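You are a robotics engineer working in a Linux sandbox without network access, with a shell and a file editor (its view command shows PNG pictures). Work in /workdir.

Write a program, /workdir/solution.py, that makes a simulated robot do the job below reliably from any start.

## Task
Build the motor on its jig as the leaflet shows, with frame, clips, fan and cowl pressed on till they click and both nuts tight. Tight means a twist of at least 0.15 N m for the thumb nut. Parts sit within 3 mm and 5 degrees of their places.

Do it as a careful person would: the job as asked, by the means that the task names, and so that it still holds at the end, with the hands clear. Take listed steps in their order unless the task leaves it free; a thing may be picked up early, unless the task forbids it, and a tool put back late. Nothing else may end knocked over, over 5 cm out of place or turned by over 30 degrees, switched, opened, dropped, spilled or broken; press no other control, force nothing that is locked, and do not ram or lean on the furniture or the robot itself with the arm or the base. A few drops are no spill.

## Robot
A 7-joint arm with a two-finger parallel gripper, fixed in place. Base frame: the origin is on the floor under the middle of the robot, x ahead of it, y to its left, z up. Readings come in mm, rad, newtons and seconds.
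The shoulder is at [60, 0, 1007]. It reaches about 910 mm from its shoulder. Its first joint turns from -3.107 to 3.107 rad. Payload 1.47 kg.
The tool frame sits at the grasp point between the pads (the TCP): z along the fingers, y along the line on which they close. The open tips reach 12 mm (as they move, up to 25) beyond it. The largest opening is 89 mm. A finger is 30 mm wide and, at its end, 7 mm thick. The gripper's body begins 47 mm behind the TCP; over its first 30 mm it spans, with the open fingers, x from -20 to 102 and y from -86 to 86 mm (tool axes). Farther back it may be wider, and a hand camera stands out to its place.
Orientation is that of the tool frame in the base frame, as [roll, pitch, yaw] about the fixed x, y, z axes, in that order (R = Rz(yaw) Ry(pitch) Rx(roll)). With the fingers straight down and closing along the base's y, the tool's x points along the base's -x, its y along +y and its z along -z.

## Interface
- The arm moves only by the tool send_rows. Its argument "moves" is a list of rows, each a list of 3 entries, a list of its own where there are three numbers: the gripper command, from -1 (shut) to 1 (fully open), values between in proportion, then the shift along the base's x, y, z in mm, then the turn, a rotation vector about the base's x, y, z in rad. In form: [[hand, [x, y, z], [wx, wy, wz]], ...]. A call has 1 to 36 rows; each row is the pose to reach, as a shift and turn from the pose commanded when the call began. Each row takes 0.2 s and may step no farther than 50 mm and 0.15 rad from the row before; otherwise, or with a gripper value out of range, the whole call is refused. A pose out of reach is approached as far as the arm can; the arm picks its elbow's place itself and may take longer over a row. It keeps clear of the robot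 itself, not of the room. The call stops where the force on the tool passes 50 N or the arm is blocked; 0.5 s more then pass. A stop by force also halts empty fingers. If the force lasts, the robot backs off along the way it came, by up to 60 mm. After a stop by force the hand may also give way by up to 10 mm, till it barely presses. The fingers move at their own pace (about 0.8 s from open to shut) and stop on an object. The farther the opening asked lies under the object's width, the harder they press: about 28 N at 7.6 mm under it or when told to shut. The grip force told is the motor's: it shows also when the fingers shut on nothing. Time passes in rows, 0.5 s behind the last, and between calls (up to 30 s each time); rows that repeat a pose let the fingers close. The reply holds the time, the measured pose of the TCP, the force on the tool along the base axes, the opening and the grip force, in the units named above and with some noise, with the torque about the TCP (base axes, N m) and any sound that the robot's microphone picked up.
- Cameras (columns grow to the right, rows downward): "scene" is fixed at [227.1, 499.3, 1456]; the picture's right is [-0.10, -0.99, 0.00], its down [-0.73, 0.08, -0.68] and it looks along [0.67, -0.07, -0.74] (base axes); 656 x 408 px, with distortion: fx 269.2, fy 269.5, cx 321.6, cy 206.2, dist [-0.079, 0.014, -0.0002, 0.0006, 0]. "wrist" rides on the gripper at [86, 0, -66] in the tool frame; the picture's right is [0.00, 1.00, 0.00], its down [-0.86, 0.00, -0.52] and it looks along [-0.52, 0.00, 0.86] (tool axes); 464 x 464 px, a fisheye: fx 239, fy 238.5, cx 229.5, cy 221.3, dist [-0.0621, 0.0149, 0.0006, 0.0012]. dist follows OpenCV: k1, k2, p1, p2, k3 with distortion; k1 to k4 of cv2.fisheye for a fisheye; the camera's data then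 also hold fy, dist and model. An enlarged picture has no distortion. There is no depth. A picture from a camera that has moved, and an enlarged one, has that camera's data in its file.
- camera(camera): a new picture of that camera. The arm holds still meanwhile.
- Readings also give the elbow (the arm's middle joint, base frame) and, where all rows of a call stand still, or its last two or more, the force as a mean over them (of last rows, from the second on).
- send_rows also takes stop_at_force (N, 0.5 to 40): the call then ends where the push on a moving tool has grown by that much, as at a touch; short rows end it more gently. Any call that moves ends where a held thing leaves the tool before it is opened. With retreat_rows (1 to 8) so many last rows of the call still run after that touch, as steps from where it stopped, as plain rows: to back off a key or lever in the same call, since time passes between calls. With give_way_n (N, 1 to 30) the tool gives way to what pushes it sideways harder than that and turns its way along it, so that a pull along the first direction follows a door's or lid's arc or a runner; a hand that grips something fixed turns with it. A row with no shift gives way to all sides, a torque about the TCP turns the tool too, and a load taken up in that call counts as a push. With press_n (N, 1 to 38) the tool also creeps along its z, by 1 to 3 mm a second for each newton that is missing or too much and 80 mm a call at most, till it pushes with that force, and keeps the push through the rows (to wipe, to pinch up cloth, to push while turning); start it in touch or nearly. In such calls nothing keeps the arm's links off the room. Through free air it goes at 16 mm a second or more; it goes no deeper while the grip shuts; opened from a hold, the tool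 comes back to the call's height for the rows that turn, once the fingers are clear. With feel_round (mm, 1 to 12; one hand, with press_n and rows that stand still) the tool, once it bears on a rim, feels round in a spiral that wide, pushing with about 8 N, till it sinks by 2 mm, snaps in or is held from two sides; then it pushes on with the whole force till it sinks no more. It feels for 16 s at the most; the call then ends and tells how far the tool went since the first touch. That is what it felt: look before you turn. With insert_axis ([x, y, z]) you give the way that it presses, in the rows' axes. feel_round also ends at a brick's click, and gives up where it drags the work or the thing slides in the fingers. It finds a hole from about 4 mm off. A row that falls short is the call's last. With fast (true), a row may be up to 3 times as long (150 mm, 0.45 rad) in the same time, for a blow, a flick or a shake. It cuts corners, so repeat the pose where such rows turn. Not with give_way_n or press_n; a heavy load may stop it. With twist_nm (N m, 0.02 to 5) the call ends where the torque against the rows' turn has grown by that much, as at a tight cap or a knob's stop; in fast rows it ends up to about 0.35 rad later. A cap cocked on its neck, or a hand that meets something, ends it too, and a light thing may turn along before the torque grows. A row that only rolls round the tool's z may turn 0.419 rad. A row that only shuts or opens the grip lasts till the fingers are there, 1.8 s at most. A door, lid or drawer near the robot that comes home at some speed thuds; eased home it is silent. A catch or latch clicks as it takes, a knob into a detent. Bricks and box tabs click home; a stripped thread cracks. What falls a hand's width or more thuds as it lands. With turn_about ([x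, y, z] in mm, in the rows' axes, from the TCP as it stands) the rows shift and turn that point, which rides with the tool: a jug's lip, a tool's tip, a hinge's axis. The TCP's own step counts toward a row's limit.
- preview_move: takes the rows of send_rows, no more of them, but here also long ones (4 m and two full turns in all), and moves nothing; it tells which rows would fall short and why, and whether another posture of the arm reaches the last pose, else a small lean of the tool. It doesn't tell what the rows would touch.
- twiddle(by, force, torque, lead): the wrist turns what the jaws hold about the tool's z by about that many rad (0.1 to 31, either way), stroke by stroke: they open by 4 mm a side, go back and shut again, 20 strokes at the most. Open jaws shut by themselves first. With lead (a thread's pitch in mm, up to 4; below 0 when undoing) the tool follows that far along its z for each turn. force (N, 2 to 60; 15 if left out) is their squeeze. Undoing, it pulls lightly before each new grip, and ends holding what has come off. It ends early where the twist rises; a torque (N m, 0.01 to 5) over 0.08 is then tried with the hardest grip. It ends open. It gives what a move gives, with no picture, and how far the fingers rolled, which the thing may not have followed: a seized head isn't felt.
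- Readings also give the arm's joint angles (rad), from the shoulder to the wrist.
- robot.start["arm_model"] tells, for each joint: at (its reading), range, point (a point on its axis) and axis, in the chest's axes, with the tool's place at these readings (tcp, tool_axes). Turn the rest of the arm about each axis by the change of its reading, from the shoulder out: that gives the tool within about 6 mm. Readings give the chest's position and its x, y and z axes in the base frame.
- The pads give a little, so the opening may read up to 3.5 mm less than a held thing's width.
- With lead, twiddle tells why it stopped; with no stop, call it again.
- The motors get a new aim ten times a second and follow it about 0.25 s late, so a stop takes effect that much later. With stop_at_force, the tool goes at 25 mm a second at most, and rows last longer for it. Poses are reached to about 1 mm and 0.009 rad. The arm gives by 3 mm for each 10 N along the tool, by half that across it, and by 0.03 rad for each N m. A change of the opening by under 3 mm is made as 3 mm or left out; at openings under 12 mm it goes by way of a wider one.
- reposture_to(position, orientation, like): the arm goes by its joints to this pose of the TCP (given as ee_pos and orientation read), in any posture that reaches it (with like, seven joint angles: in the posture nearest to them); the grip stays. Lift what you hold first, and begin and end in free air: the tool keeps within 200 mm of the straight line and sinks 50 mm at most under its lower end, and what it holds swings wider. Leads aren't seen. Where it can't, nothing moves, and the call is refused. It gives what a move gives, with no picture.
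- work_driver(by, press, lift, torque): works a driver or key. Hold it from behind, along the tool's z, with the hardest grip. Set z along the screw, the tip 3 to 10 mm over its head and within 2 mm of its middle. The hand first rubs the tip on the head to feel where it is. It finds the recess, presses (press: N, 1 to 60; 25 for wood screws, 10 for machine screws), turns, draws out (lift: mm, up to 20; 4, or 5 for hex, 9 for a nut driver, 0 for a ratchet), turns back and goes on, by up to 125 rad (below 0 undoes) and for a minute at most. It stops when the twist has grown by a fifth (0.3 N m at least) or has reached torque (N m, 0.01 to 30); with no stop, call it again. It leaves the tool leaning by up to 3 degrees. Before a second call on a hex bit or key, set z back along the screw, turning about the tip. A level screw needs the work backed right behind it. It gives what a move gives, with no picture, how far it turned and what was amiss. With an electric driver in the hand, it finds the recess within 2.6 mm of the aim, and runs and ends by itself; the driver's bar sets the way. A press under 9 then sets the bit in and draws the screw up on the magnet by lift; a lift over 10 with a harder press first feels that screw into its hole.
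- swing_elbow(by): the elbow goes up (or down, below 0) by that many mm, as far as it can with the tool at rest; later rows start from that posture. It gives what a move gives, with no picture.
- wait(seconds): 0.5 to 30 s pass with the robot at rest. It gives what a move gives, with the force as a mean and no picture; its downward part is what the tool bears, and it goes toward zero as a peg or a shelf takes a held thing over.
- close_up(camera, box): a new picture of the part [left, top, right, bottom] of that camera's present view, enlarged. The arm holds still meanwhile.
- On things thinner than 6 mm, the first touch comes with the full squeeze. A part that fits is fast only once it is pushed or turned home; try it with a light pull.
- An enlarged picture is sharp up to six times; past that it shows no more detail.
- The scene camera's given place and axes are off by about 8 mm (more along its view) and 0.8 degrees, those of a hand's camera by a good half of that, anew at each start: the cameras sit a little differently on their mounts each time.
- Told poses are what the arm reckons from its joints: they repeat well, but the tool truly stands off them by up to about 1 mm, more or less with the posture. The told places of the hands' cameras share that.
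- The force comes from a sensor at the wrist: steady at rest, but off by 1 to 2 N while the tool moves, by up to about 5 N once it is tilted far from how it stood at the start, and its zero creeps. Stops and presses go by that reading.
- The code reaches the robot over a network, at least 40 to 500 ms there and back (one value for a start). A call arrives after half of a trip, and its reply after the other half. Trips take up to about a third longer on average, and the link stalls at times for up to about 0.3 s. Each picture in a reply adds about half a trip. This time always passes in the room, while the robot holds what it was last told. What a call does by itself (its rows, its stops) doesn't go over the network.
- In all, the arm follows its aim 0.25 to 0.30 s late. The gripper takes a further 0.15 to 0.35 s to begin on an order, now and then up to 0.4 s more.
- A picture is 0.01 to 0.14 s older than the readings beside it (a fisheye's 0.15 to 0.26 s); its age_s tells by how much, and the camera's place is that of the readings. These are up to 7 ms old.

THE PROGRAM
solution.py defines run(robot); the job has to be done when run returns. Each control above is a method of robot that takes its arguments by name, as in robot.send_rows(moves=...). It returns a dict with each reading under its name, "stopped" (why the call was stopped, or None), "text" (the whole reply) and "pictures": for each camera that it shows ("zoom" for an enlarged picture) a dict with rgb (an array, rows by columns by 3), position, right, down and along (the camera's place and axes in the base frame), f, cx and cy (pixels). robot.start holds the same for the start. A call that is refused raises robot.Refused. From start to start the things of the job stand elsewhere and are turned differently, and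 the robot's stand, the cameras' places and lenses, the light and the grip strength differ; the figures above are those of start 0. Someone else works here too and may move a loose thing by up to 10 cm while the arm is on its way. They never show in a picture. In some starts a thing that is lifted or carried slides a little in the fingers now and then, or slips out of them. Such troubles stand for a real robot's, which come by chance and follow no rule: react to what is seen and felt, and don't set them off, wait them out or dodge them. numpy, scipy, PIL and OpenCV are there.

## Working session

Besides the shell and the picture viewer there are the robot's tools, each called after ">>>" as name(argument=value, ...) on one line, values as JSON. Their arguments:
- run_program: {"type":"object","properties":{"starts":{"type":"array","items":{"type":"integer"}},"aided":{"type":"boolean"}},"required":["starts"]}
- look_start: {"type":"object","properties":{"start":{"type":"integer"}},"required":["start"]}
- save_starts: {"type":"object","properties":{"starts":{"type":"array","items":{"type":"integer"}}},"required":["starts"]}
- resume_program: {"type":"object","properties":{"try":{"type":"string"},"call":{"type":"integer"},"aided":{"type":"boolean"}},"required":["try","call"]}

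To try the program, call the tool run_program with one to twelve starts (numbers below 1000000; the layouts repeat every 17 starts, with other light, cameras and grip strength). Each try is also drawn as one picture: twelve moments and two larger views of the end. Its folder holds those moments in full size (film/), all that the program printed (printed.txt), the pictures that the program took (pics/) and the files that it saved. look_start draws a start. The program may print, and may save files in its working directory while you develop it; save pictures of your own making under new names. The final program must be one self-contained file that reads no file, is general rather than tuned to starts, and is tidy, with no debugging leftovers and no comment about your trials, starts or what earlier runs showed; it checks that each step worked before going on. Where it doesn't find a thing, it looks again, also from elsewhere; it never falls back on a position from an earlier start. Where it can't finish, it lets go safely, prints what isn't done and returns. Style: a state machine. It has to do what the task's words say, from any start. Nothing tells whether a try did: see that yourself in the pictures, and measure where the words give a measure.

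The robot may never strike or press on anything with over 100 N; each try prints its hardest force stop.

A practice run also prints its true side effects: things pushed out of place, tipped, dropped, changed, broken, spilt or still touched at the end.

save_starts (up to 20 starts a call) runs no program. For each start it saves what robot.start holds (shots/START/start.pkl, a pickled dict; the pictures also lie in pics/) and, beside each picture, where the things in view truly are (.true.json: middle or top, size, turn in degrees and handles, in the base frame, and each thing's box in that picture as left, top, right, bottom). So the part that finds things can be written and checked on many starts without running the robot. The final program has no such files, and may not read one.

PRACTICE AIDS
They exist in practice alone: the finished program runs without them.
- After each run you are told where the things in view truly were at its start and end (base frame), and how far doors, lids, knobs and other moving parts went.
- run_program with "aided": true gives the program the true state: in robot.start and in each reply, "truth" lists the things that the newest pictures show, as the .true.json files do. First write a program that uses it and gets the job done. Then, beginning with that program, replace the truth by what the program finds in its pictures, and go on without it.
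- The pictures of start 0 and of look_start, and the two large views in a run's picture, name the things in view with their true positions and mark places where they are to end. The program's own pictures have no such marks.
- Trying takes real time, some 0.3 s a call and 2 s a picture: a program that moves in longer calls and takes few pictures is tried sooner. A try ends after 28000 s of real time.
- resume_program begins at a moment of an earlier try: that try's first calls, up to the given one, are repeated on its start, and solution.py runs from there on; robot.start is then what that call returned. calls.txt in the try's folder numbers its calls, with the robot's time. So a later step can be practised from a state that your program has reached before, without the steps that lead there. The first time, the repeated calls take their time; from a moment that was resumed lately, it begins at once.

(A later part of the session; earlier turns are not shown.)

```bash
cd /workdir; head -50 runs/005_start4/printed.txt; python3 -c "
import pickle
from PIL import Image, ImageDraw
log=pickle.load(open('runs/005_start4/log.pkl','rb'))
for part in range(5):
    W=Image.new('RGB',(464*3,464*3))
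    idx=[[0,1,2,3,4,5,6,37,38],list(range(7,16)),list(range(16,25)),list(range(25,34)),[34,35,36,39,40,41,42,43]][part]
    for k,i in enumerate(idx):
        l=log[i]
        W.paste(Image.fromarray(l['pic']['rgb']),((k%3)*464,(k//3)*464)); ImageDraw.Draw(W).text(((k%3)*464+3,(k//3)*464+3),f'{i} '+l['name'],fill=(255,255,0))
    W.save(f'dev/m{part}.png')
"
```

```text
[-1.48, -0.976, 1.14, 1.96, 0.86, 1.677, 2.669]
time_s: 8.9
ee_pos: [480.3, 149.9, 1030.0]
orientation: [-3.142, 0.001, 0.0]
wrist_force: [-0.2, -0.1, -0.1]
moment: [0.0, -0.03, 0.01]
opening: 88.7
grasp_force: 0.1
joint angles: [-0.955, -0.309, 1.152, 1.969, 0.291, 1.314, 0.103]
elbow: [59.2, 83.9, 1293.0]
joints allow a turn about the tool's z of: [3.491, -3.316]
chest position: [0.1, 0.1, 1006.9]
chest axes: [[1.0, 0.0, 0.0], [0.0, 1.0, 0.0], [0.0, 0.0, 1.0]]
time_s: 11.2
ee_pos: [480.6, 149.5, 1030.4]
orientation: [3.142, 0.0, 0.002]
wrist_force: [-0.2, 0.0, 0.1]
moment: [0.01, -0.03, 0.0]
opening: 88.7
grasp_force: 0.1
joint angles: [0.323, -0.11, 0.017, 1.979, 0.002, 1.271, 0.34]
elbow: [79.0, 6.9, 1304.1]
chest position: [0.1, 0.1, 1006.9]
chest axes: [[1.0, 0.0, 0.0], [0.0, 1.0, 0.0], [0.0, 0.0, 1.0]]
jig -130 15 [-0.1 -1.1 -0.1] [0.333, 0.489, 0.166, 1.468, -0.079, 1.189, 2.779]
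jig -45 15 [ 0.6 -0.5  0.5] [0.178, 0.419, 0.37, 1.599, -0.162, 1.154, 1.372]
jig 45 15 [ 0.8 -0.4  0.5] [-0.037, 0.408, 0.571, 1.656, -0.239, 1.147, -0.185]
jig 135 15 [ 0.9 -0.6  0.3] [-0.202, 0.578, 0.822, 1.522, -0.438, 1.229, -1.665]
jig 135 48 [ 0.7 -0.   0.6] [-0.11, 0.674, 0.77, 1.77, -0.572, 0.93, -1.447]
jig -135 48 [ 0.2 -0.3  0.5] [0.323, 0.419, 0.099, 1.953, -0.054, 0.771, 2.806]
jig -45 0 [ 0.5 -0.5  0.9] [0.291, 0.429, 0.349, 1.766, -0.175, 0.981, 1.499]
dshield 10 0 [ 0.2 -0.4  0.5] [0.236, -0.209, 0.353, 2.602, 0.112, 0.744, 0.325]
dshield -45 50 [ 0.4 -0.9  0.4] [0.084, 0.243, 0.326, 2.309, -0.131, 0.611, 1.295]
dshield -135 50 [ 0.9 -0.8 -0. ] [-0.079, 0.089, 0.546, 2.524, -0.087, 0.541, 2.899]
fshield -45 0 [ 0.  -0.2  0.4] [0.354, 0.475, 0.712, 1.883, -0.38, 0.927, 2.035]
fshield -45 50 [ 0.5 -0.4  0.7] [0.199, 0.531, 0.588, 1.967, -0.419, 0.764, 1.82]
fshield -135 50 [-0.1 -0.6  0.4] [1.936, 0.791, -1.199, 2.096, 0.949, 0.956, 2.55]
magnet 10 0 [-0.1  0.3  0.8] [2.005, -0.539, -0.85, 2.684, -0.515, 0.901, 1.396]
magnet -45 50 [ 0.4 -0.1  0.6] [1.937, -0.079, -1.098, 2.602, -0.12, 0.579, 1.728]
magnet -135 50 [ 0.2 -0.6  0.1] [-0.11, -0.351, 1.18, 2.704, 0.548, 0.653, 2.957]
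clip 10 0 [ 0.  -0.6  0.8] [0.295, -0.101, -0.038, 2.63, -0.012, 0.616, 0.098]
clip -45 50 [ 0.1 -0.6  0.3] [0.18, 0.298, 0.021, 2.3, -0.014, 0.543, 1.002]
clip -135 50 [ 0.3 -0.6  0.4] [0.129, 0.229, 0.082, 2.41, -0.042, 0.503, 2.601]
brush 10 0 [0.4 0.1 0.5] [0.162, 0.173, -0.106, 2.297, 0.026, 0.675, -0.136]
brush -45 50 [ 0.1 -0.7  0.5] [0.216, 0.553, -0.183, 1.899, 0.154, 0.703, 0.728]
brush -135 50 [ 0.  -0.2  0.5] [0.344, 0.489, -0.304, 2.028, 0.232, 0.656, 2.244]
sleeve 10 0 [-0.1 -0.2  0. ] [0.11, 0.265, -0.194, 2.161, 0.075, 0.723, -0.305]
sleeve -45 50 [-0.  -0.6  0.3] [0.161, 0.653, -0.26, 1.733, 0.223, 0.784, 0.578]
sleeve -135 50 [ 0.2 -0.7  0.6] [0.346, 0.606, -0.456, 1.869, 0.379, 0.749, 2.035]
nut 10 0 [ 0.2 -0.4  0.6] [0.161, 0.401, -0.171, 1.97, 0.091, 0.778, -0.23]
```

View /workdir/dev/m0.png

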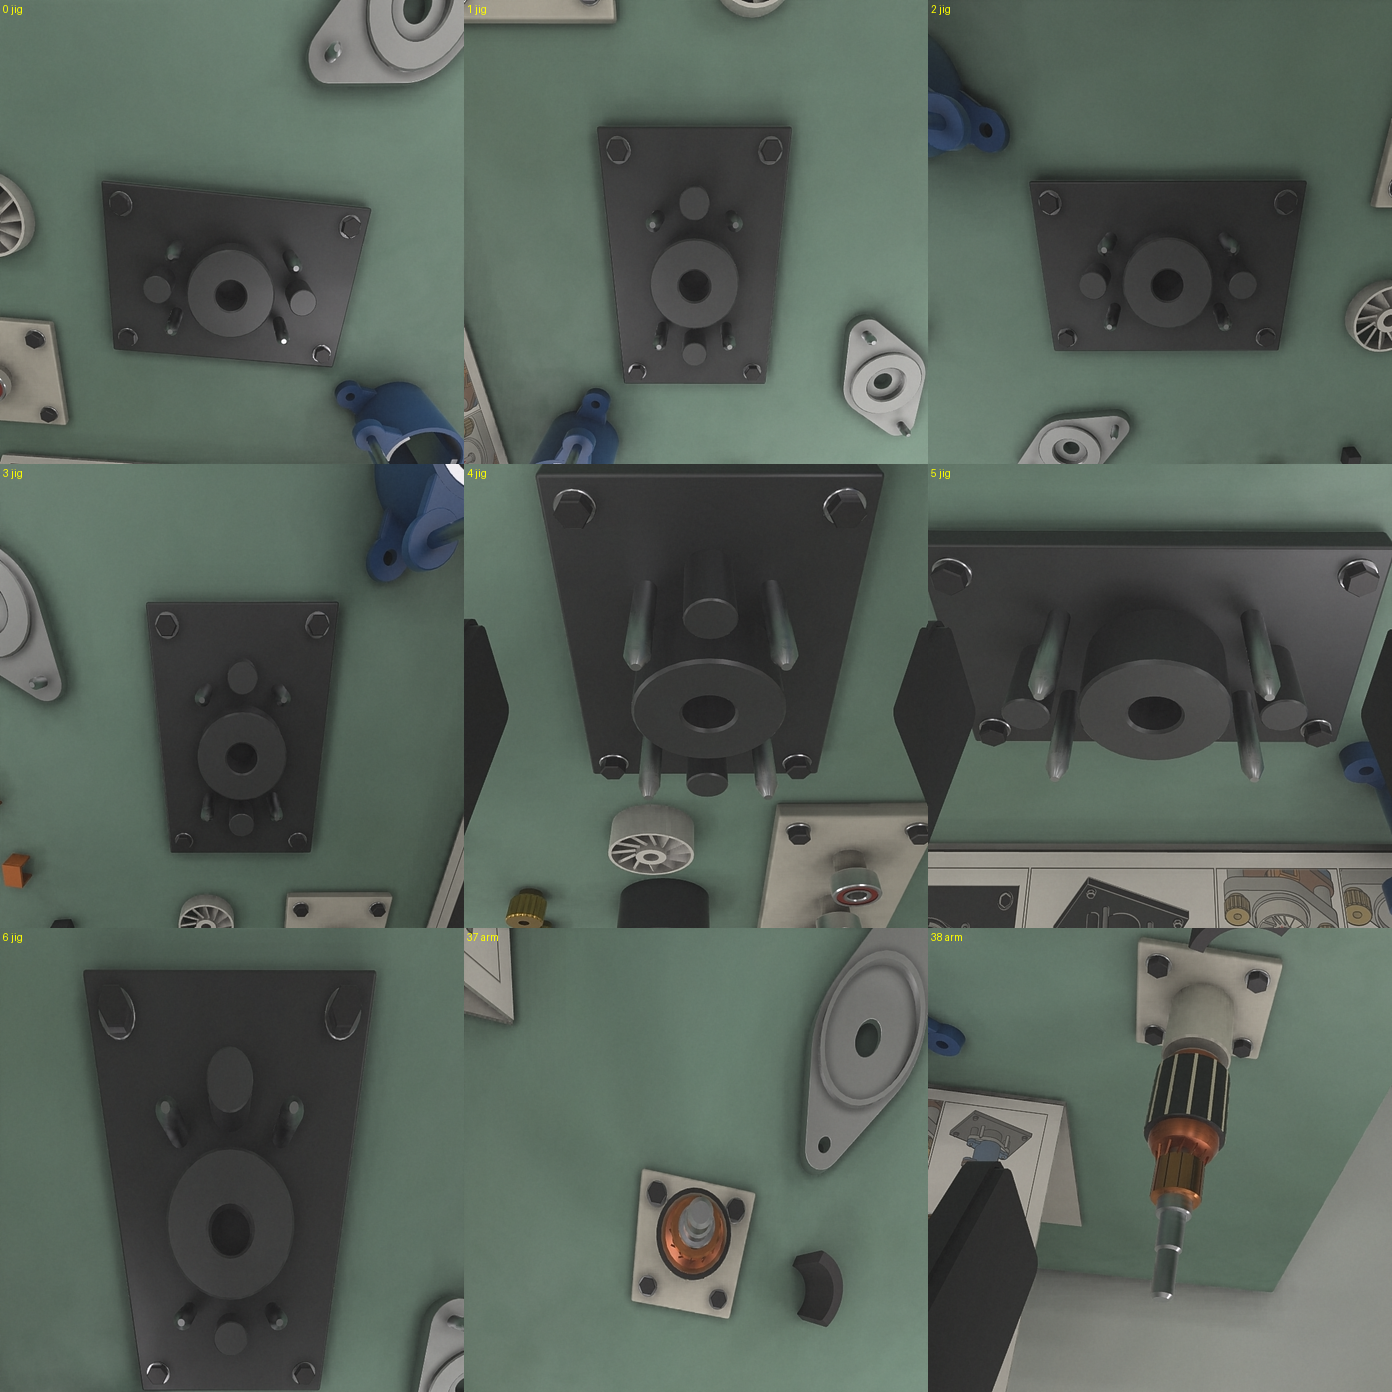

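View /workdir/dev/m1.png

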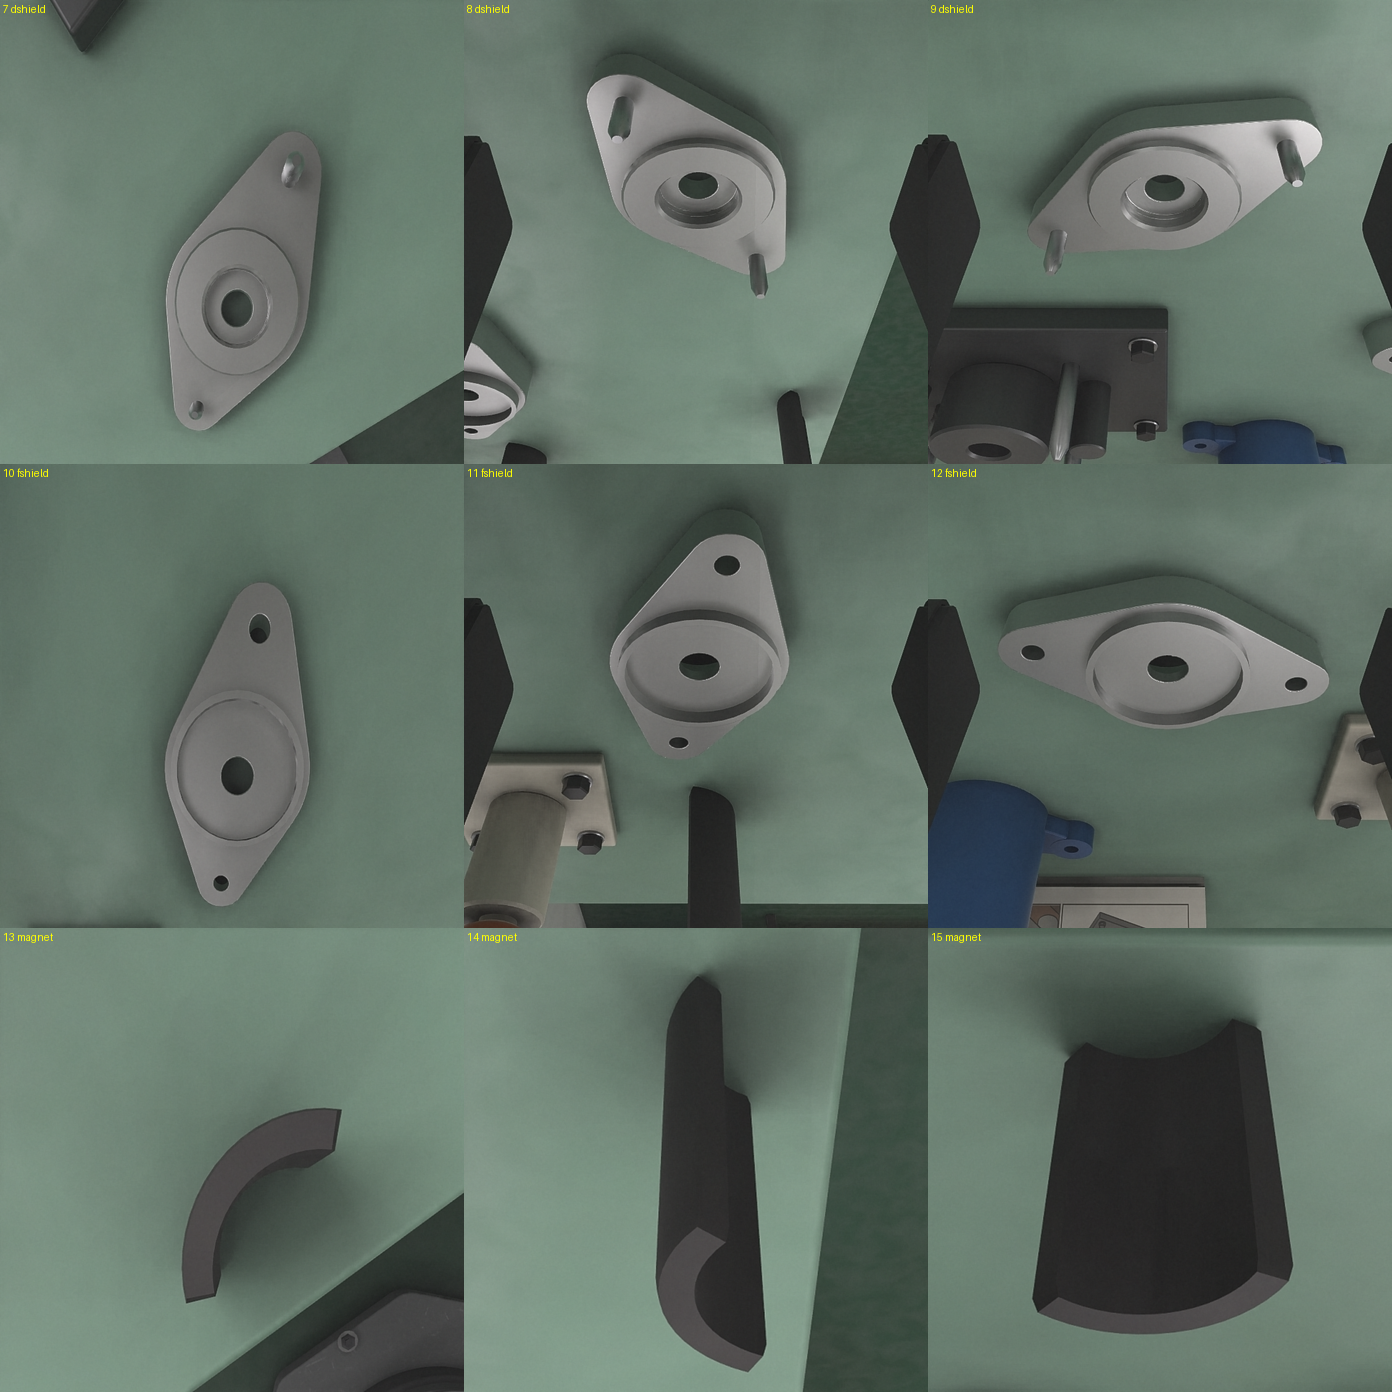

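View /workdir/dev/m2.png

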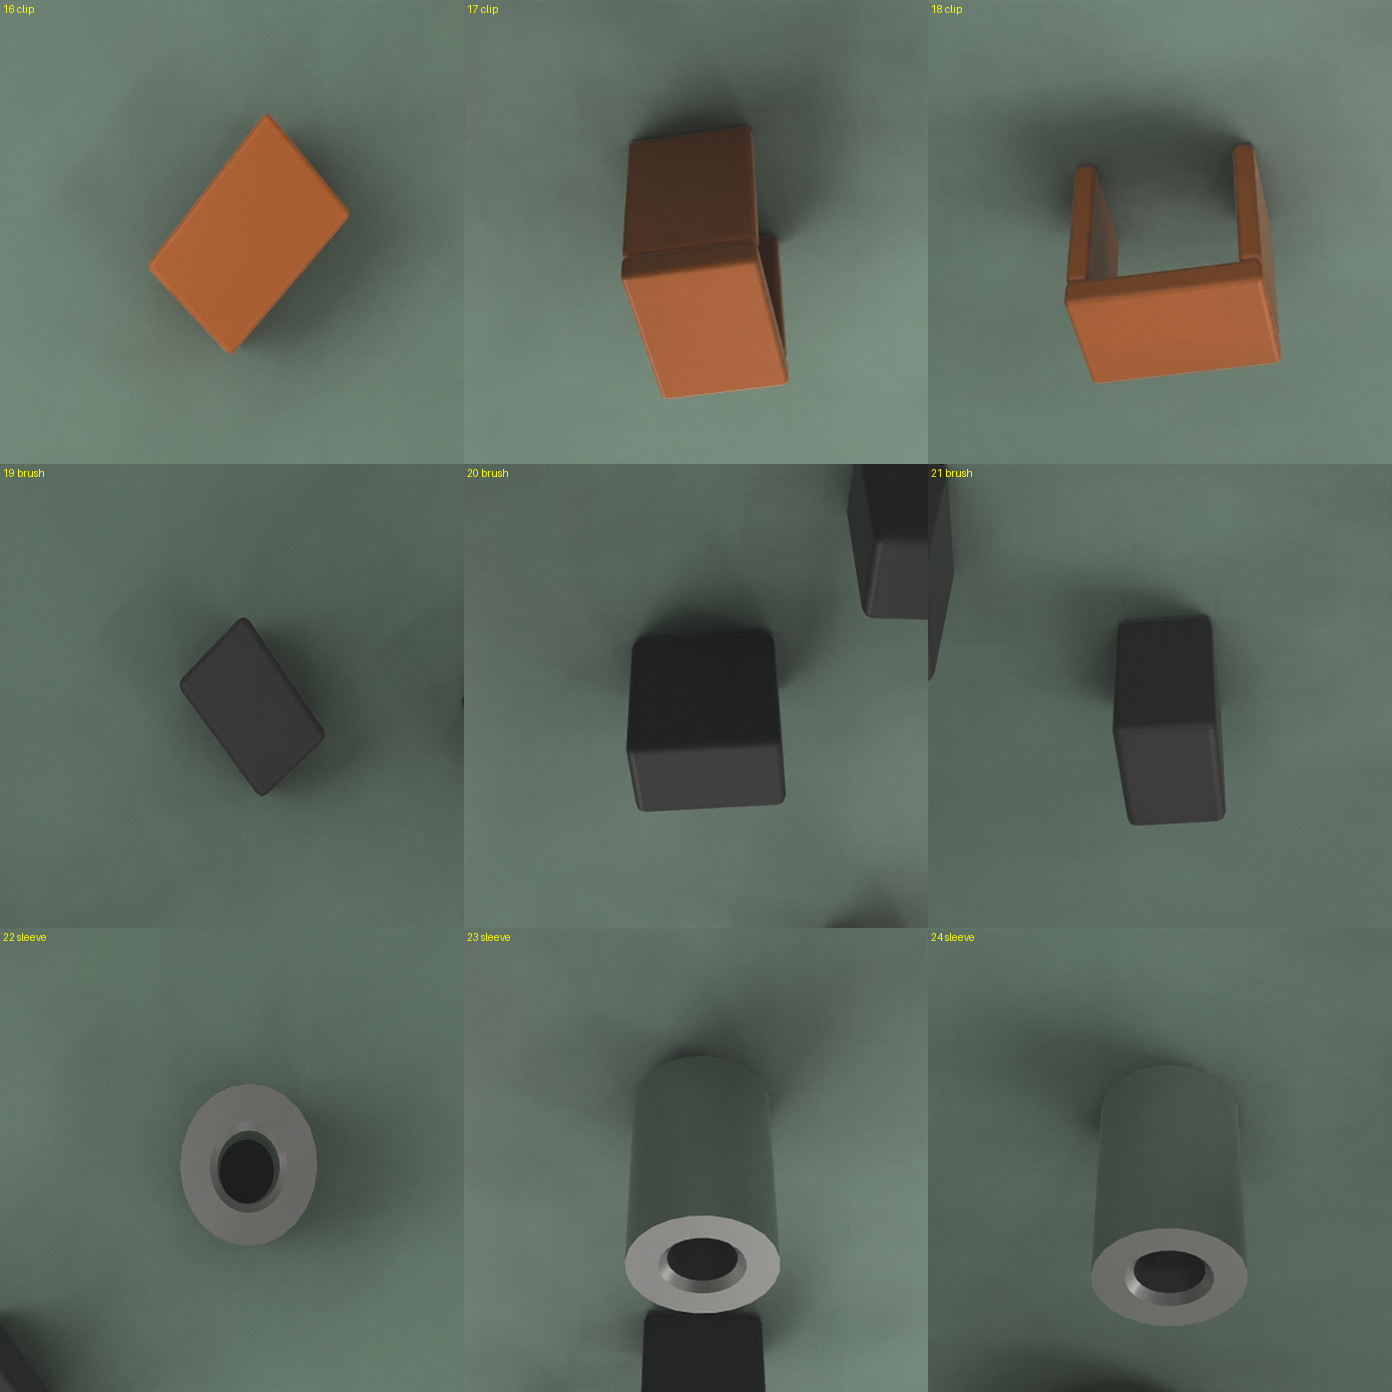

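View /workdir/dev/m3.png

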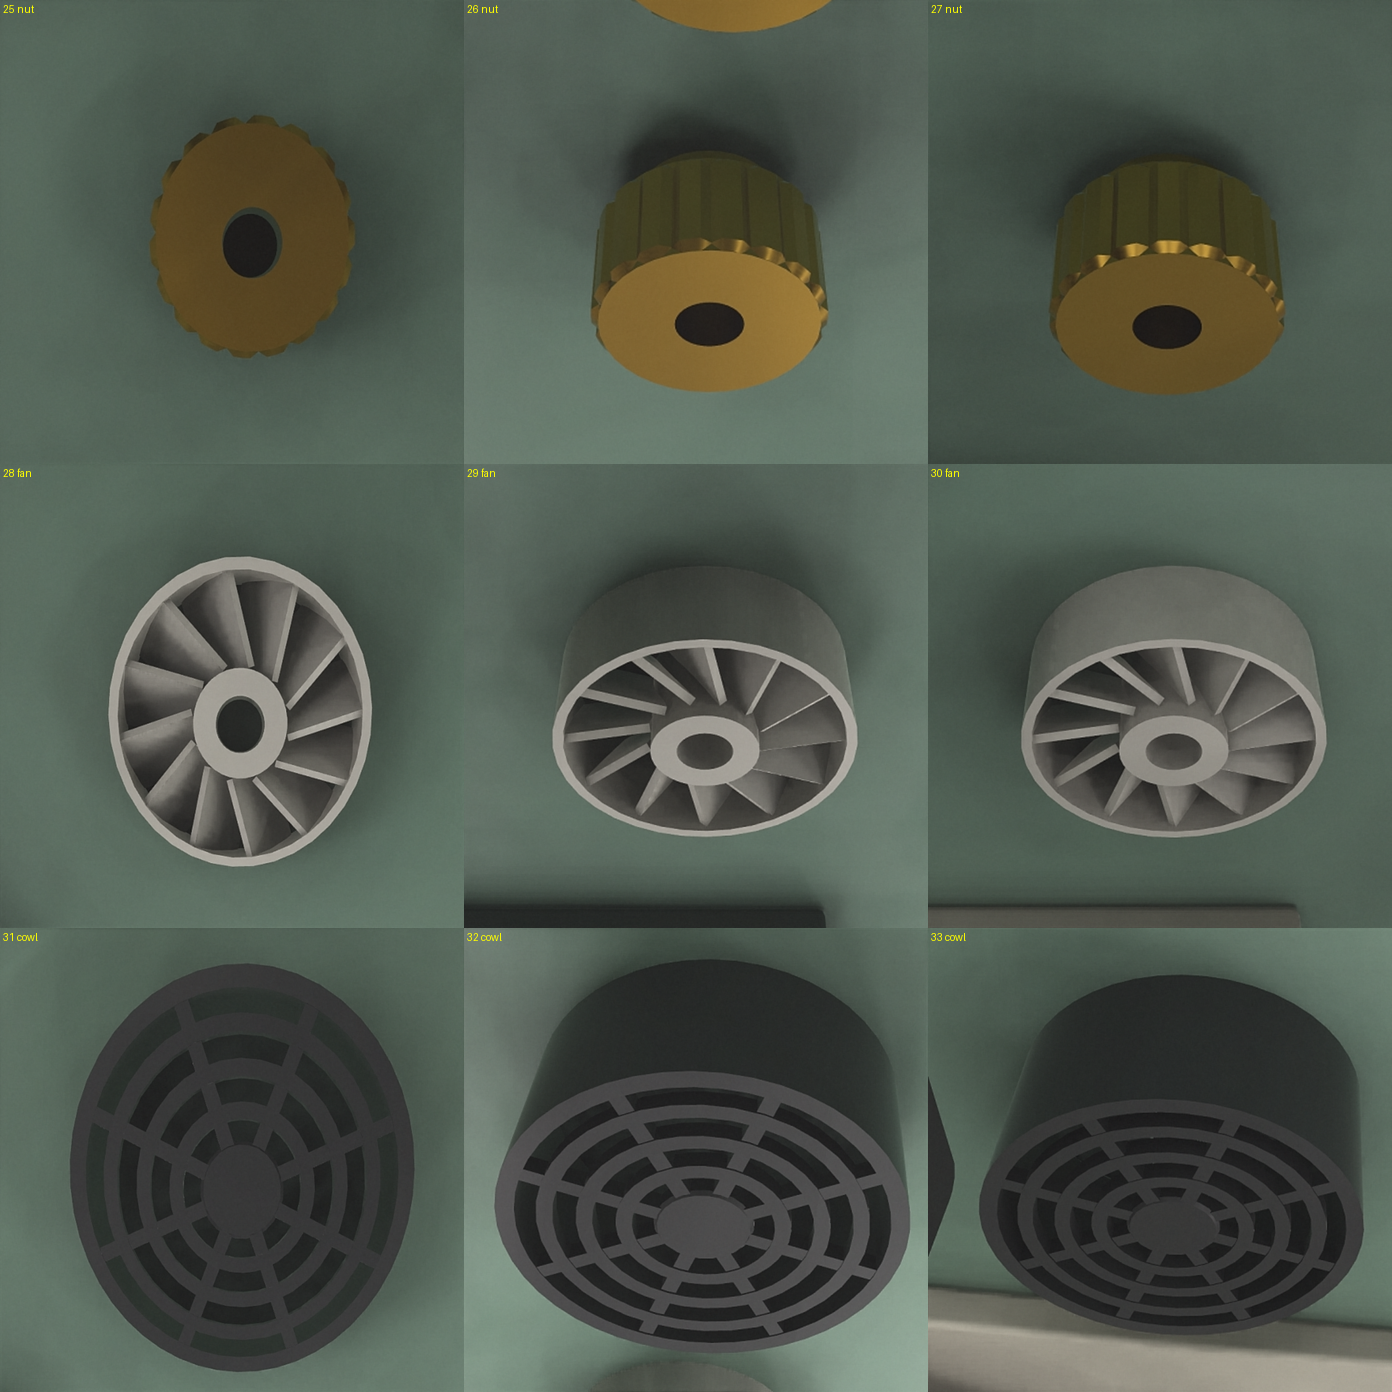

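View /workdir/dev/m4.png

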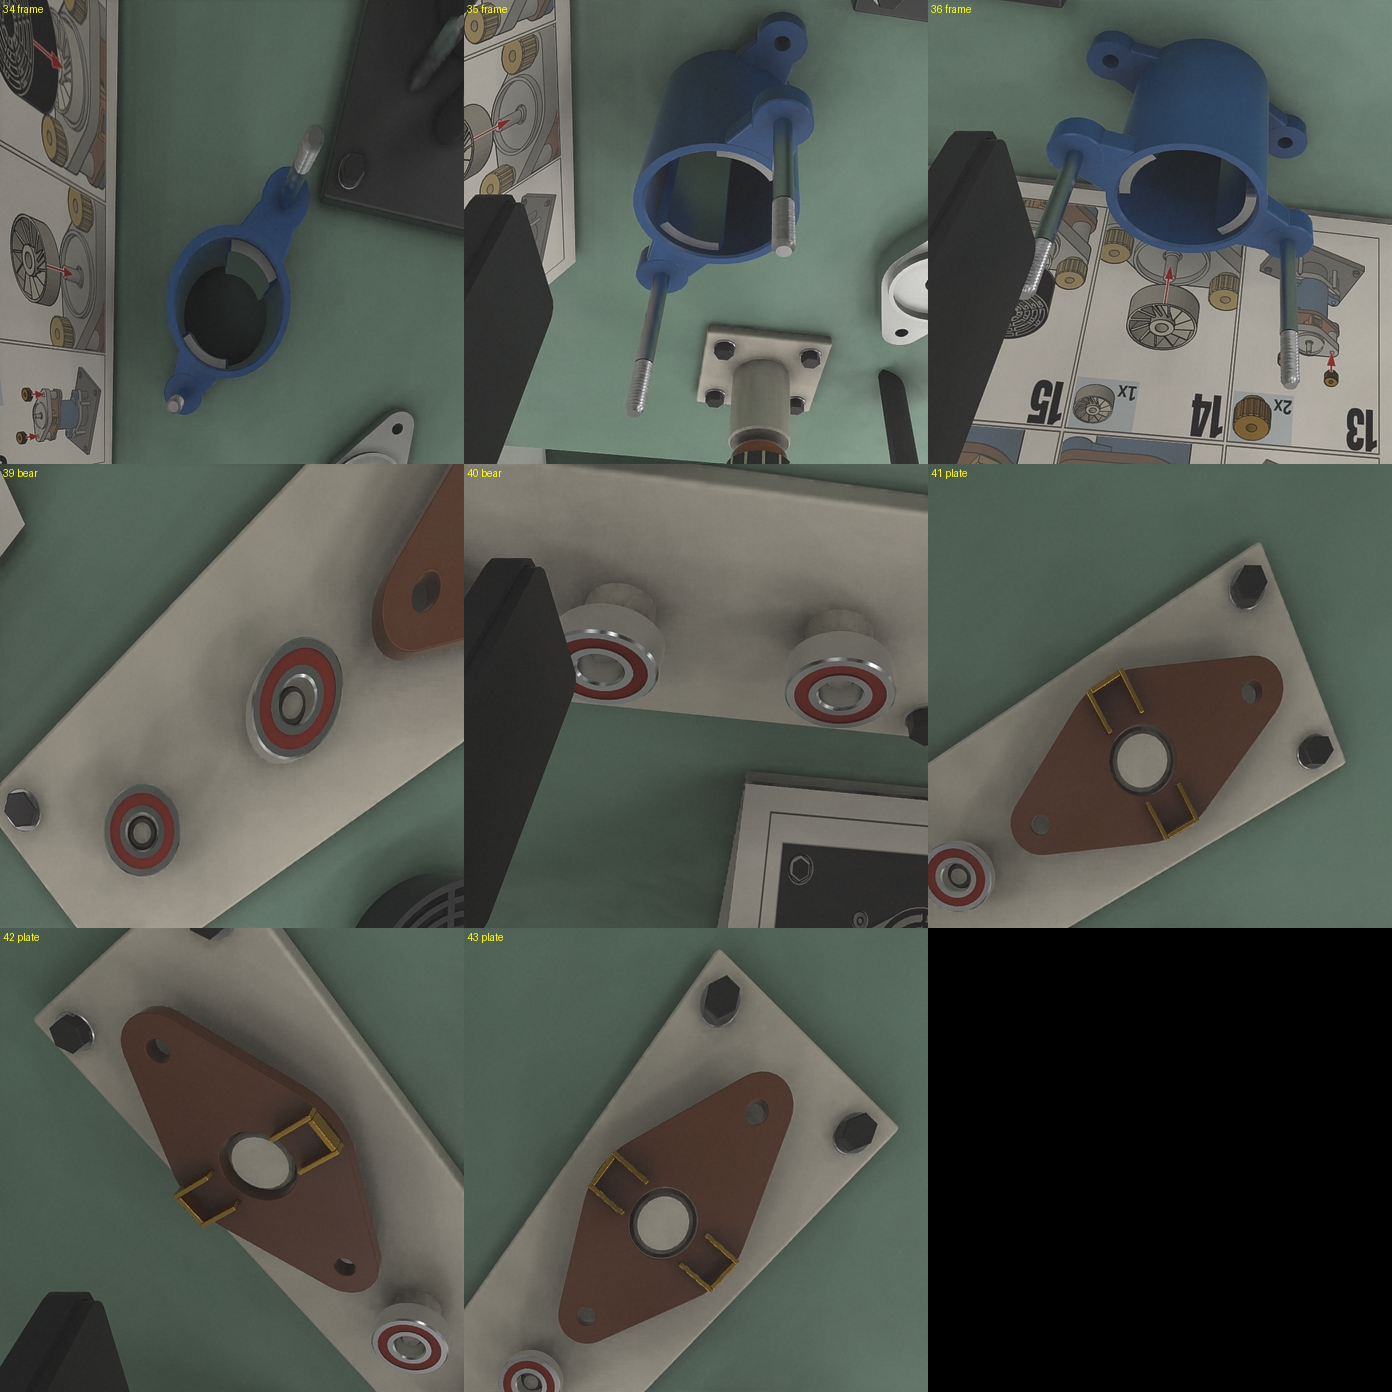

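```bash
cd /workdir; cat > dev/vis0.py <<'EOF'
import numpy as np, cv2, pickle
from scipy.spatial.transform import Rotation as Rot
from scipy.optimize import least_squares
from scipy.ndimage import map_coordinates
from PIL import Image, ImageDraw
class View:
    def __init__(s,pic,cal=np.zeros(6)):
        s.pic=pic; s.img=cv2.GaussianBlur(pic['rgb'].astype(np.float32),(0,0),0.7)
        R=np.array([pic['right'],pic['down'],pic['along']]).T
        u,_,vt=np.linalg.svd(R); s.R0=u@vt; s.p0=np.array(pic['position'],float); s.set(cal)
    def set(s,cal):
        s.R=s.R0@Rot.from_rotvec(cal[3:6]).as_matrix(); s.p=s.p0+s.R0@cal[:3]
    def proj(s,P):
        c=(np.asarray(P)-s.p)@s.R
        return c[...,:2]/c[...,2:]*s.pic['f']+[s.pic['cx'],s.pic['cy']]
    def ray(s,u):
        u=np.atleast_2d(u); d=np.c_[(u-[s.pic['cx'],s.pic['cy']])/s.pic['f'],np.ones(len(u))]@s.R.T
        return d/np.linalg.norm(d,axis=1)[:,None]
    def hit(s,u,z):
        d=s.ray(u); return s.p+d*((z-s.p[2])/d[:,2])[:,None]
    def sample(s,uv):
        sh=uv.shape[:-1]; m=uv.reshape(-1,sh[-1],2).astype(np.float32)
        return cv2.remap(s.img,m[...,0],m[...,1],cv2.INTER_CUBIC,borderMode=cv2.BORDER_REPLICATE).reshape(*sh,3)
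def tri(vs,us):
    A=np.zeros((3,3)); b=np.zeros(3)
    for v,u in zip(vs,us):
        d=v.ray(np.array(u,float))[0]; M=np.eye(3)-np.outer(d,d); A+=M; b+=M@v.p
    return np.linalg.solve(A,b)
def circ(r,z,c=(0,0),n=48,a0=0,a1=2*np.pi):
    a=a0+(np.arange(n)+.5)/n*(a1-a0)
    return np.c_[c[0]+r*np.cos(a),c[1]+r*np.sin(a),np.full(n,z),-np.sin(a),np.cos(a),np.zeros(n)]
def seg(A,B,n=16,m=0.08):
    A=np.array(A,float);B=np.array(B,float);t=np.linspace(m,1-m,n)[:,None]
    return np.c_[A+(B-A)*t,np.tile((B-A)/np.linalg.norm(B-A),(n,1))]
def rect(a,b,z,c=(0,0),n=16,m=0.1):
    Q=[(c[0]+sx*a/2,c[1]+sy*b/2,z) for sx,sy in((1,-1),(1,1),(-1,1),(-1,-1))]
    return np.vstack([seg(Q[i],Q[(i+1)%4],n,m) for i in range(4)])
def loz(R,r,d,z):
    a=np.arccos((R-r)/d); out=[circ(r,z,(d,0),12,-a,a),circ(R,z,(0,0),12,a,np.pi-a)]
    out+=[seg((d+r*np.cos(a),s*r*np.sin(a),z),(R*np.cos(a),s*R*np.sin(a),z))[:,:]*1 for s in(1,-1)]
    o=np.vstack(out); return np.vstack([o,o*[-1,-1,1,-1,-1,1]])
def place(E,x,y,z,yaw):
    R=Rot.from_euler('z',yaw).as_matrix(); return np.c_[E[:,:3]@R.T+[x,y,z],E[:,3:]@R.T]
def find(v,E,rng):
    u=v.proj(E[:,:3]); t=v.proj(E[:,:3]+E[:,3:]*.1)-u; t/=np.linalg.norm(t,axis=1)[:,None]; n=np.c_[t[:,1],-t[:,0]]
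    s=np.arange(-rng-1,rng+1.01,.5)
    pr=sum(v.sample(u[:,None]+s[None,:,None]*n[:,None]+k*t[:,None]) for k in(-1.5,0,1.5))/3
    g=np.linalg.norm(pr[:,2:]-pr[:,:-2],axis=2); s=s[1:-1]
    pk=(g[:,1:-1]>=g[:,2:])&(g[:,1:-1]>=g[:,:-2]); sc=np.where(pk,np.sqrt(g[:,1:-1])*np.exp(-.5*(s[1:-1]/(rng*.8))**2),0)
    i=sc.argmax(1)+1; r=np.arange(len(u)); a,b,c=g[r,i-1],g[r,i],g[r,i+1]
    off=s[i]+.5*.5*(a-c)/np.minimum(a-2*b+c,-1e-6)
    ok=(sc.max(1)>0)&(b>2.5)&(u.min(1)>3)&(u.max(1)<460)
    return u+off[:,None]*n,n,ok
def fit(vs,model,x0,rngs=(10,6,4,2.5,2),cal=None,prior=None):
    x=np.array(x0,float)
    def setc(x):
        if cal is not None:
            for v in vs: v.set(cal(x))
    for rng in rngs:
        setc(x); M=[find(v,model(x,v),rng) for v in vs]
        def f(x):
            setc(x); r=[((v.proj(model(x,v)[:,:3])-m[0])*m[1]).sum(1)[m[2]] for v,m in zip(vs,M)]
            return np.concatenate(r+([prior(x)] if prior else []))
        o=least_squares(f,x,loss='cauchy',f_scale=rng/5,x_scale='jac'); x=o.x
    setc(x); return x,np.median(abs(o.fun))
def overlay(vs,Es,out,sc=2,cols=3):
    W=Image.new('RGB',(464*sc*min(cols,len(vs)),464*sc*((len(vs)+cols-1)//cols)))
    for k,(v,E) in enumerate(zip(vs,Es)):
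        im=Image.fromarray(v.pic['rgb']).resize((464*sc,464*sc),Image.BICUBIC); d=ImageDraw.Draw(im)
        for u in (v.proj(E[:,:3])+.5)*sc: d.ellipse([u[0]-1,u[1]-1,u[0],u[1]],fill=(255,255,0))
        W.paste(im,((k%cols)*464*sc,(k//cols)*464*sc))
    W.save(out)
def ortho(v,c,z,half,res,yaw=0):
    g=np.arange(-half,half,res)+res/2; X,Y=np.meshgrid(g,-g); co,si=np.cos(yaw),np.sin(yaw)
    return np.clip(v.sample(v.proj(np.stack([c[0]+co*X-si*Y,c[1]+si*X+co*Y,np.full_like(X,z)],-1))),0,255).astype(np.uint8)
EOF
cat > dev/c1.py <<'EOF'
from vis0 import *
np.set_printoptions(precision=2,suppress=True,linewidth=150)
log=pickle.load(open('../runs/005_start4/log.pkl','rb'))
V=[View(l['pic']) for l in log]
# plate corners
obs={0:[(103,183),(371,210),(332,367),(113,349)],1:[(134,128),(328,128),(301,383),(161,383)],2:[(102,182),(379,182),(351,350),(127,350)],3:[(146,139),(339,139),(311,388),(171,388)]}
for i,o in obs.items(): print(V[i].hit(np.array(o,float),748))
print(tri([V[0],V[1],V[2],V[3],V[4],V[5]],[(231,295),(231,286),(239,285),(241,294),(245,247),(228,249)]))
for l in log[:3]:
    p,R=l['ee']; v=View(l['pic']); print(R.T@(v.p-p), (R.T@v.R).T.round(4).tolist(), l['pic']['f'])
EOF
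cd dev; python3 c1.py
```

```text
[[613.04 164.03 748.  ]
 [501.04 276.45 748.  ]
 [576.07 350.86 748.  ]
 [688.95 237.16 748.  ]]
[[686.19 234.47 748.  ]
 [611.08 159.77 748.  ]
 [498.78 272.88 748.  ]
 [573.9  347.64 748.  ]]
[[577.59 346.26 748.  ]
 [689.98 232.77 748.  ]
 [615.21 157.79 748.  ]
 [502.54 271.84 748.  ]]
[[503.38 274.71 748.  ]
 [579.13 349.63 748.  ]
 [692.01 236.47 748.  ]
 [615.83 161.53 748.  ]]
[594.76 255.03 777.92]
[ 86.34  -0.72 -66.06] [[0.0006, 1.0, 0.0018], [-0.8557, 0.0014, -0.5174], [-0.5174, -0.0012, 0.8557]] 389.8
[ 87.04  -0.32 -66.6 ] [[-0.0011, 1.0, -0.0011], [-0.8564, -0.0015, -0.5162], [-0.5162, 0.0004, 0.8564]] 390.0
[ 86.98   0.34 -66.6 ] [[0.0007, 1.0, -0.0015], [-0.8557, -0.0001, -0.5175], [-0.5175, 0.0017, 0.8557]] 393.6
```

```bash
cd /workdir/dev; cat > c1.py <<'EOF'
from vis0 import *
np.set_printoptions(precision=2,suppress=True,linewidth=150)
log=pickle.load(open('../runs/005_start4/log.pkl','rb'))
V=[View(l['pic']) for l in log]
vs=V[:7]
def model(x,v):
    a,b,zp,rb,rh,zb,rp,dp=x[9:17]
    E=np.vstack([rect(a,b,zp),circ(rb,zb),circ(rh,zb),circ(rp,zb,(dp,0),24),circ(rp,zb,(-dp,0),24)])
    return place(E,x[6],x[7],0,x[8])
x=np.r_[np.zeros(6),595,255,-np.pi/4,160,106,748,25,9,778,8,43]
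# init from points
obs={0:[(103,183),(371,210),(332,367),(113,349),(231,295)],1:[(134,128),(328,128),(301,383),(161,383),(231,286)],2:[(102,182),(379,182),(351,350),(127,350),(239,285)],3:[(146,139),(339,139),(311,388),(171,388),(241,294)]}
def f(y):
    r=[]
    C=place(np.array([[80,-53,y[9],0,0,0],[-80,-53,y[9],0,0,0],[-80,53,y[9],0,0,0],[80,53,y[9],0,0,0],[0,0,y[10],0,0,0.]]),y[6],y[7],0,y[8])[:,:3]
    for i,o in obs.items():
        V[i].set(y[:6]); u=V[i].proj(C)
        r+=[(u[np.argmin(np.linalg.norm(u-p,axis=1))]-p) for p in np.array(o)]
    for i,p in((4,(245,247)),(5,(228,249))):
        V[i].set(y[:6]); r.append(V[i].proj(C[4])-p)
    return np.r_[np.concatenate(r),y[9]-748]
o=least_squares(f,np.r_[np.zeros(6),595,255,-np.pi/4,748,778]); print(o.x,o.x[3:6]*1000,o.fun.std())
x[:9]=o.x[:9]; x[14]=o.x[10]
x,e=fit(vs,model,x,rngs=(6,4,3,2,2),cal=lambda x:x[:6],prior=lambda x:np.array([(x[11]-748)*30]))
print(x,x[3:6]*1000,np.degrees(x[8]),e)
np.save('cal5.npy',x[:6])
for v in vs:
    y,e=fit([v],lambda y,v:model(np.r_[x[:6],y[:3],x[9:]],v)+[0,0,y[3],0,0,0],np.r_[x[6:9],0],rngs=(3,2)); print(y[:2],np.degrees(y[2]).round(2),y[3].round(2),e)
overlay([vs[i] for i in(2,5)],[model(x,None)]*2,'m.png',2,2)
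EOF
python3 c1.py
```

```text
[ -0.01   5.49   0.77   0.02  -0.01   0.   595.15 254.66  -0.8  747.99 779.05] [23.06 -9.39  2.38] 1.0880518706878421
[ -1.92  -2.05   7.7    0.     0.    -0.   594.91 254.74  -0.78 155.38 103.65 748.    25.87   8.95 772.     7.8   43.04] [ 3.61  1.69 -4.51] -44.95250412207504 0.3291786370655148
[595.13 254.73] -44.86 -0.17 0.21577076117979546
[594.83 254.6 ] -44.89 -0.23 0.3289141450036537
[595.03 254.88] -44.98 -0.05 0.19490003782930618
[594.78 254.79] -44.97 0.05 0.12246804754192264
[595.14 254.58] -44.98 0.1 0.4617506692389911
[594.78 254.51] -45.01 0.09 0.3472660476925963
[594.81 254.8 ] -44.95 -0.02 0.20422580694372797
```

View /workdir/dev/m.png

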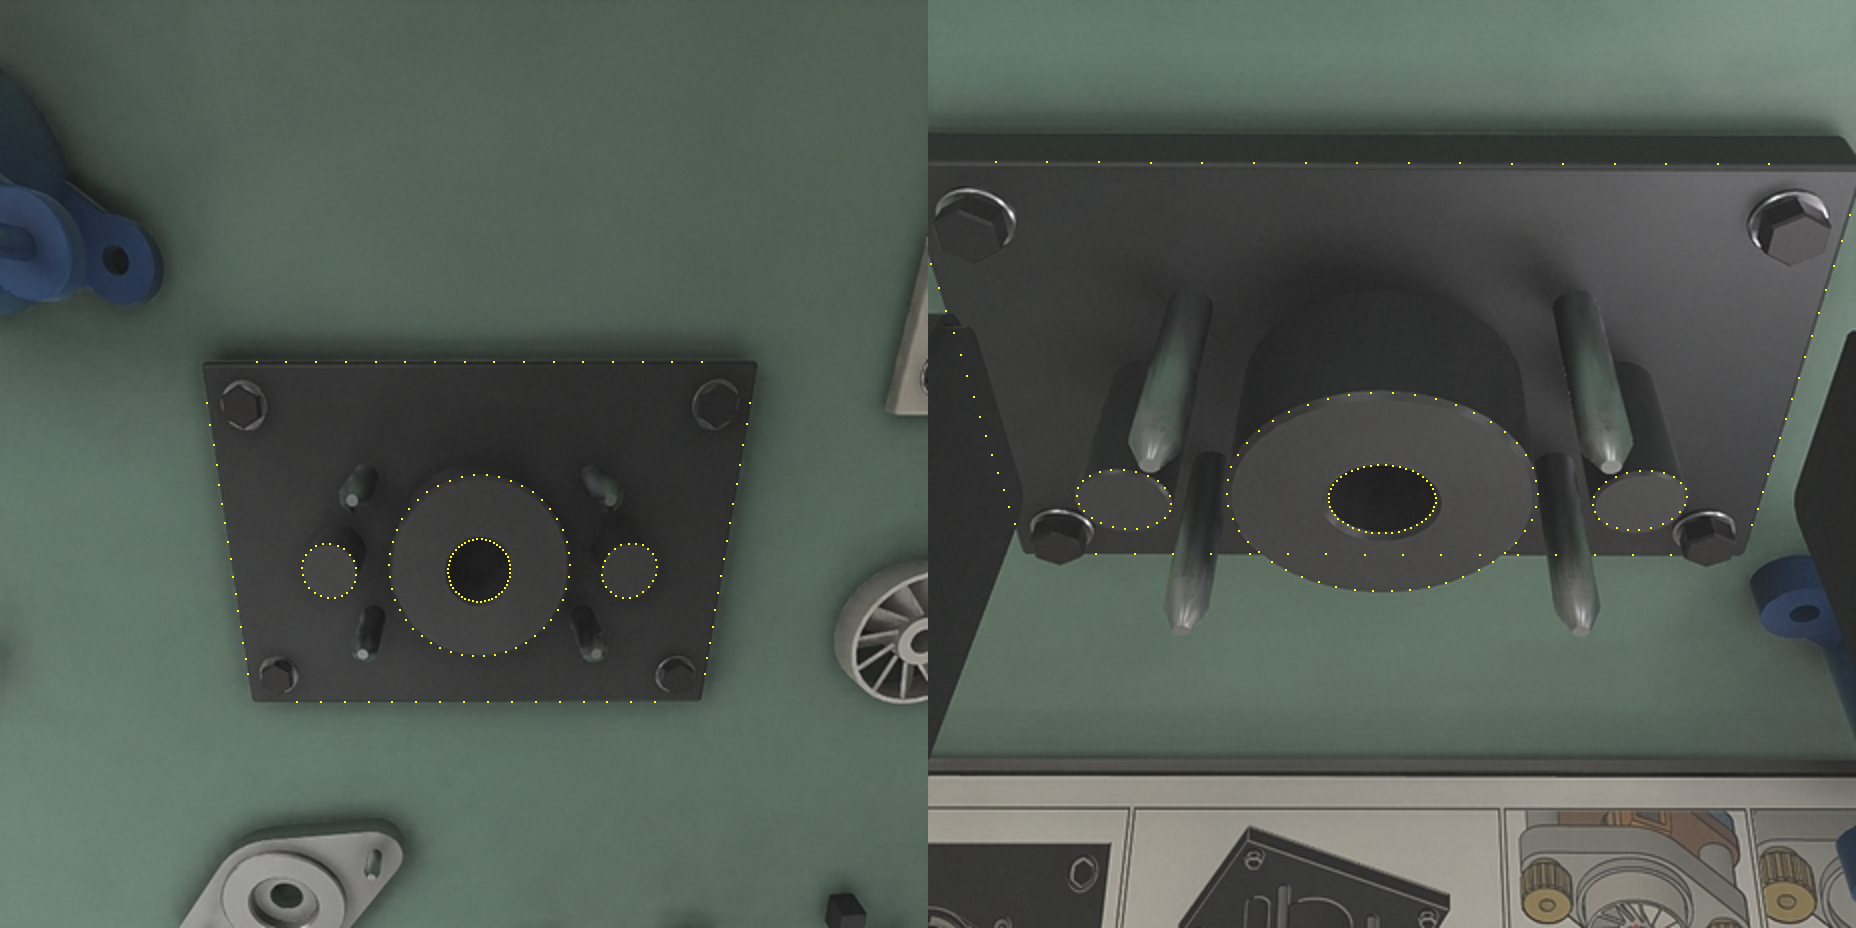

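```bash
cd /workdir/dev; cat > c2.py <<'EOF'
from vis0 import *
np.set_printoptions(precision=2,suppress=True,linewidth=170)
log=pickle.load(open('../runs/005_start4/log.pkl','rb'))
cal=np.load('cal5.npy')
V=[View(l['pic'],cal) for l in log]
def T(ids,us): return tri([V[i] for i in ids],us)
print('sleeve',T([22,23,24],[(248,237),(239,336),(241,349)]))
print('nut',T([25,26,27],[(252,242),(245,324),(239,327)]))
print('fan hub',T([28,29,30],[(240,260),(241,287),(246,287)]))
print('cowl',T([31,32,33],[(242,265),(241,299),(244,300)]))
print('dshield hole',T([7,8,9],[(237,308),(234,185),(236,188)]))
print('dshield peg',T([8,9],[(153,138),(125,269)]),T([8,9],[(296,294),(369,183)]))
print('fshield',T([10,11,12],[(237,311),(235,202),(240,204)]),T([11,12],[(263,101),(105,188)]),T([11,12],[(214,278),(368,220)]))
print('pins',T([2,5],[(176,249),(111,233)]),T([4,5],[(171,203),(341,233)]),T([2,5],[(181,326),(341,233)]))
print('stud',T([35,36],[(321,250),(100,294)]),T([35,36],[(171,410),(363,384)]))
print('lughole',T([35,36],[(318,43),(183,61)]))
print('arm tip',T([37,38],[(234,285),(235,366)]))
print('bear',T([39,40],[(143,367),(376,231)]), T([39,40],[(297,233),(137,203)]))
print('plate',T([41,42,43],[(214,297),(258,237),(199,294)]),T([41,42,43],[(324,228),(157,121),(293,184)]),T([41,42,43],[(113,361),(345,339),(122,388)]))
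print('leaflet bottom', V[5].hit(np.array([[10,381],[400,381.]]),740), V[34].hit(np.array([[117,10],[113,400.]]),740))
EOF
python3 c2.py
```

```text
sleeve [631.67 -24.08 758.98]
nut [679.14  14.42 754.23]
fan hub [677.75 132.16 754.05]
cowl [744.6   69.86 763.17]
dshield hole [443.54 210.74 746.71]
dshield peg [484.62 200.42 761.62] [402.04 221.74 762.48]
fshield [420.43 392.42 750.83] [445.09 357.21 750.93] [395.92 427.8  750.88]
pins [601.79 258.8  771.6 ] [555.93 263.31 781.82] [556.14 263.83 781.35]
stud [579.06 377.21 848.4 ] [547.24 456.17 848.35]
lughole [579.85 376.81 747.1 ]
arm tip [400.3  520.85 891.47]
bear [766.33 196.55 765.32] [805.79 158.17 764.36]
plate [862.09 101.16 762.43] [892.38  70.48 763.25] [831.4  131.39 763.31]
leaflet bottom [[795.46 281.88 740.  ]
 [639.69 436.63 740.  ]] [[684.31 391.28 740.  ]
 [570.14 503.85 740.  ]]
```

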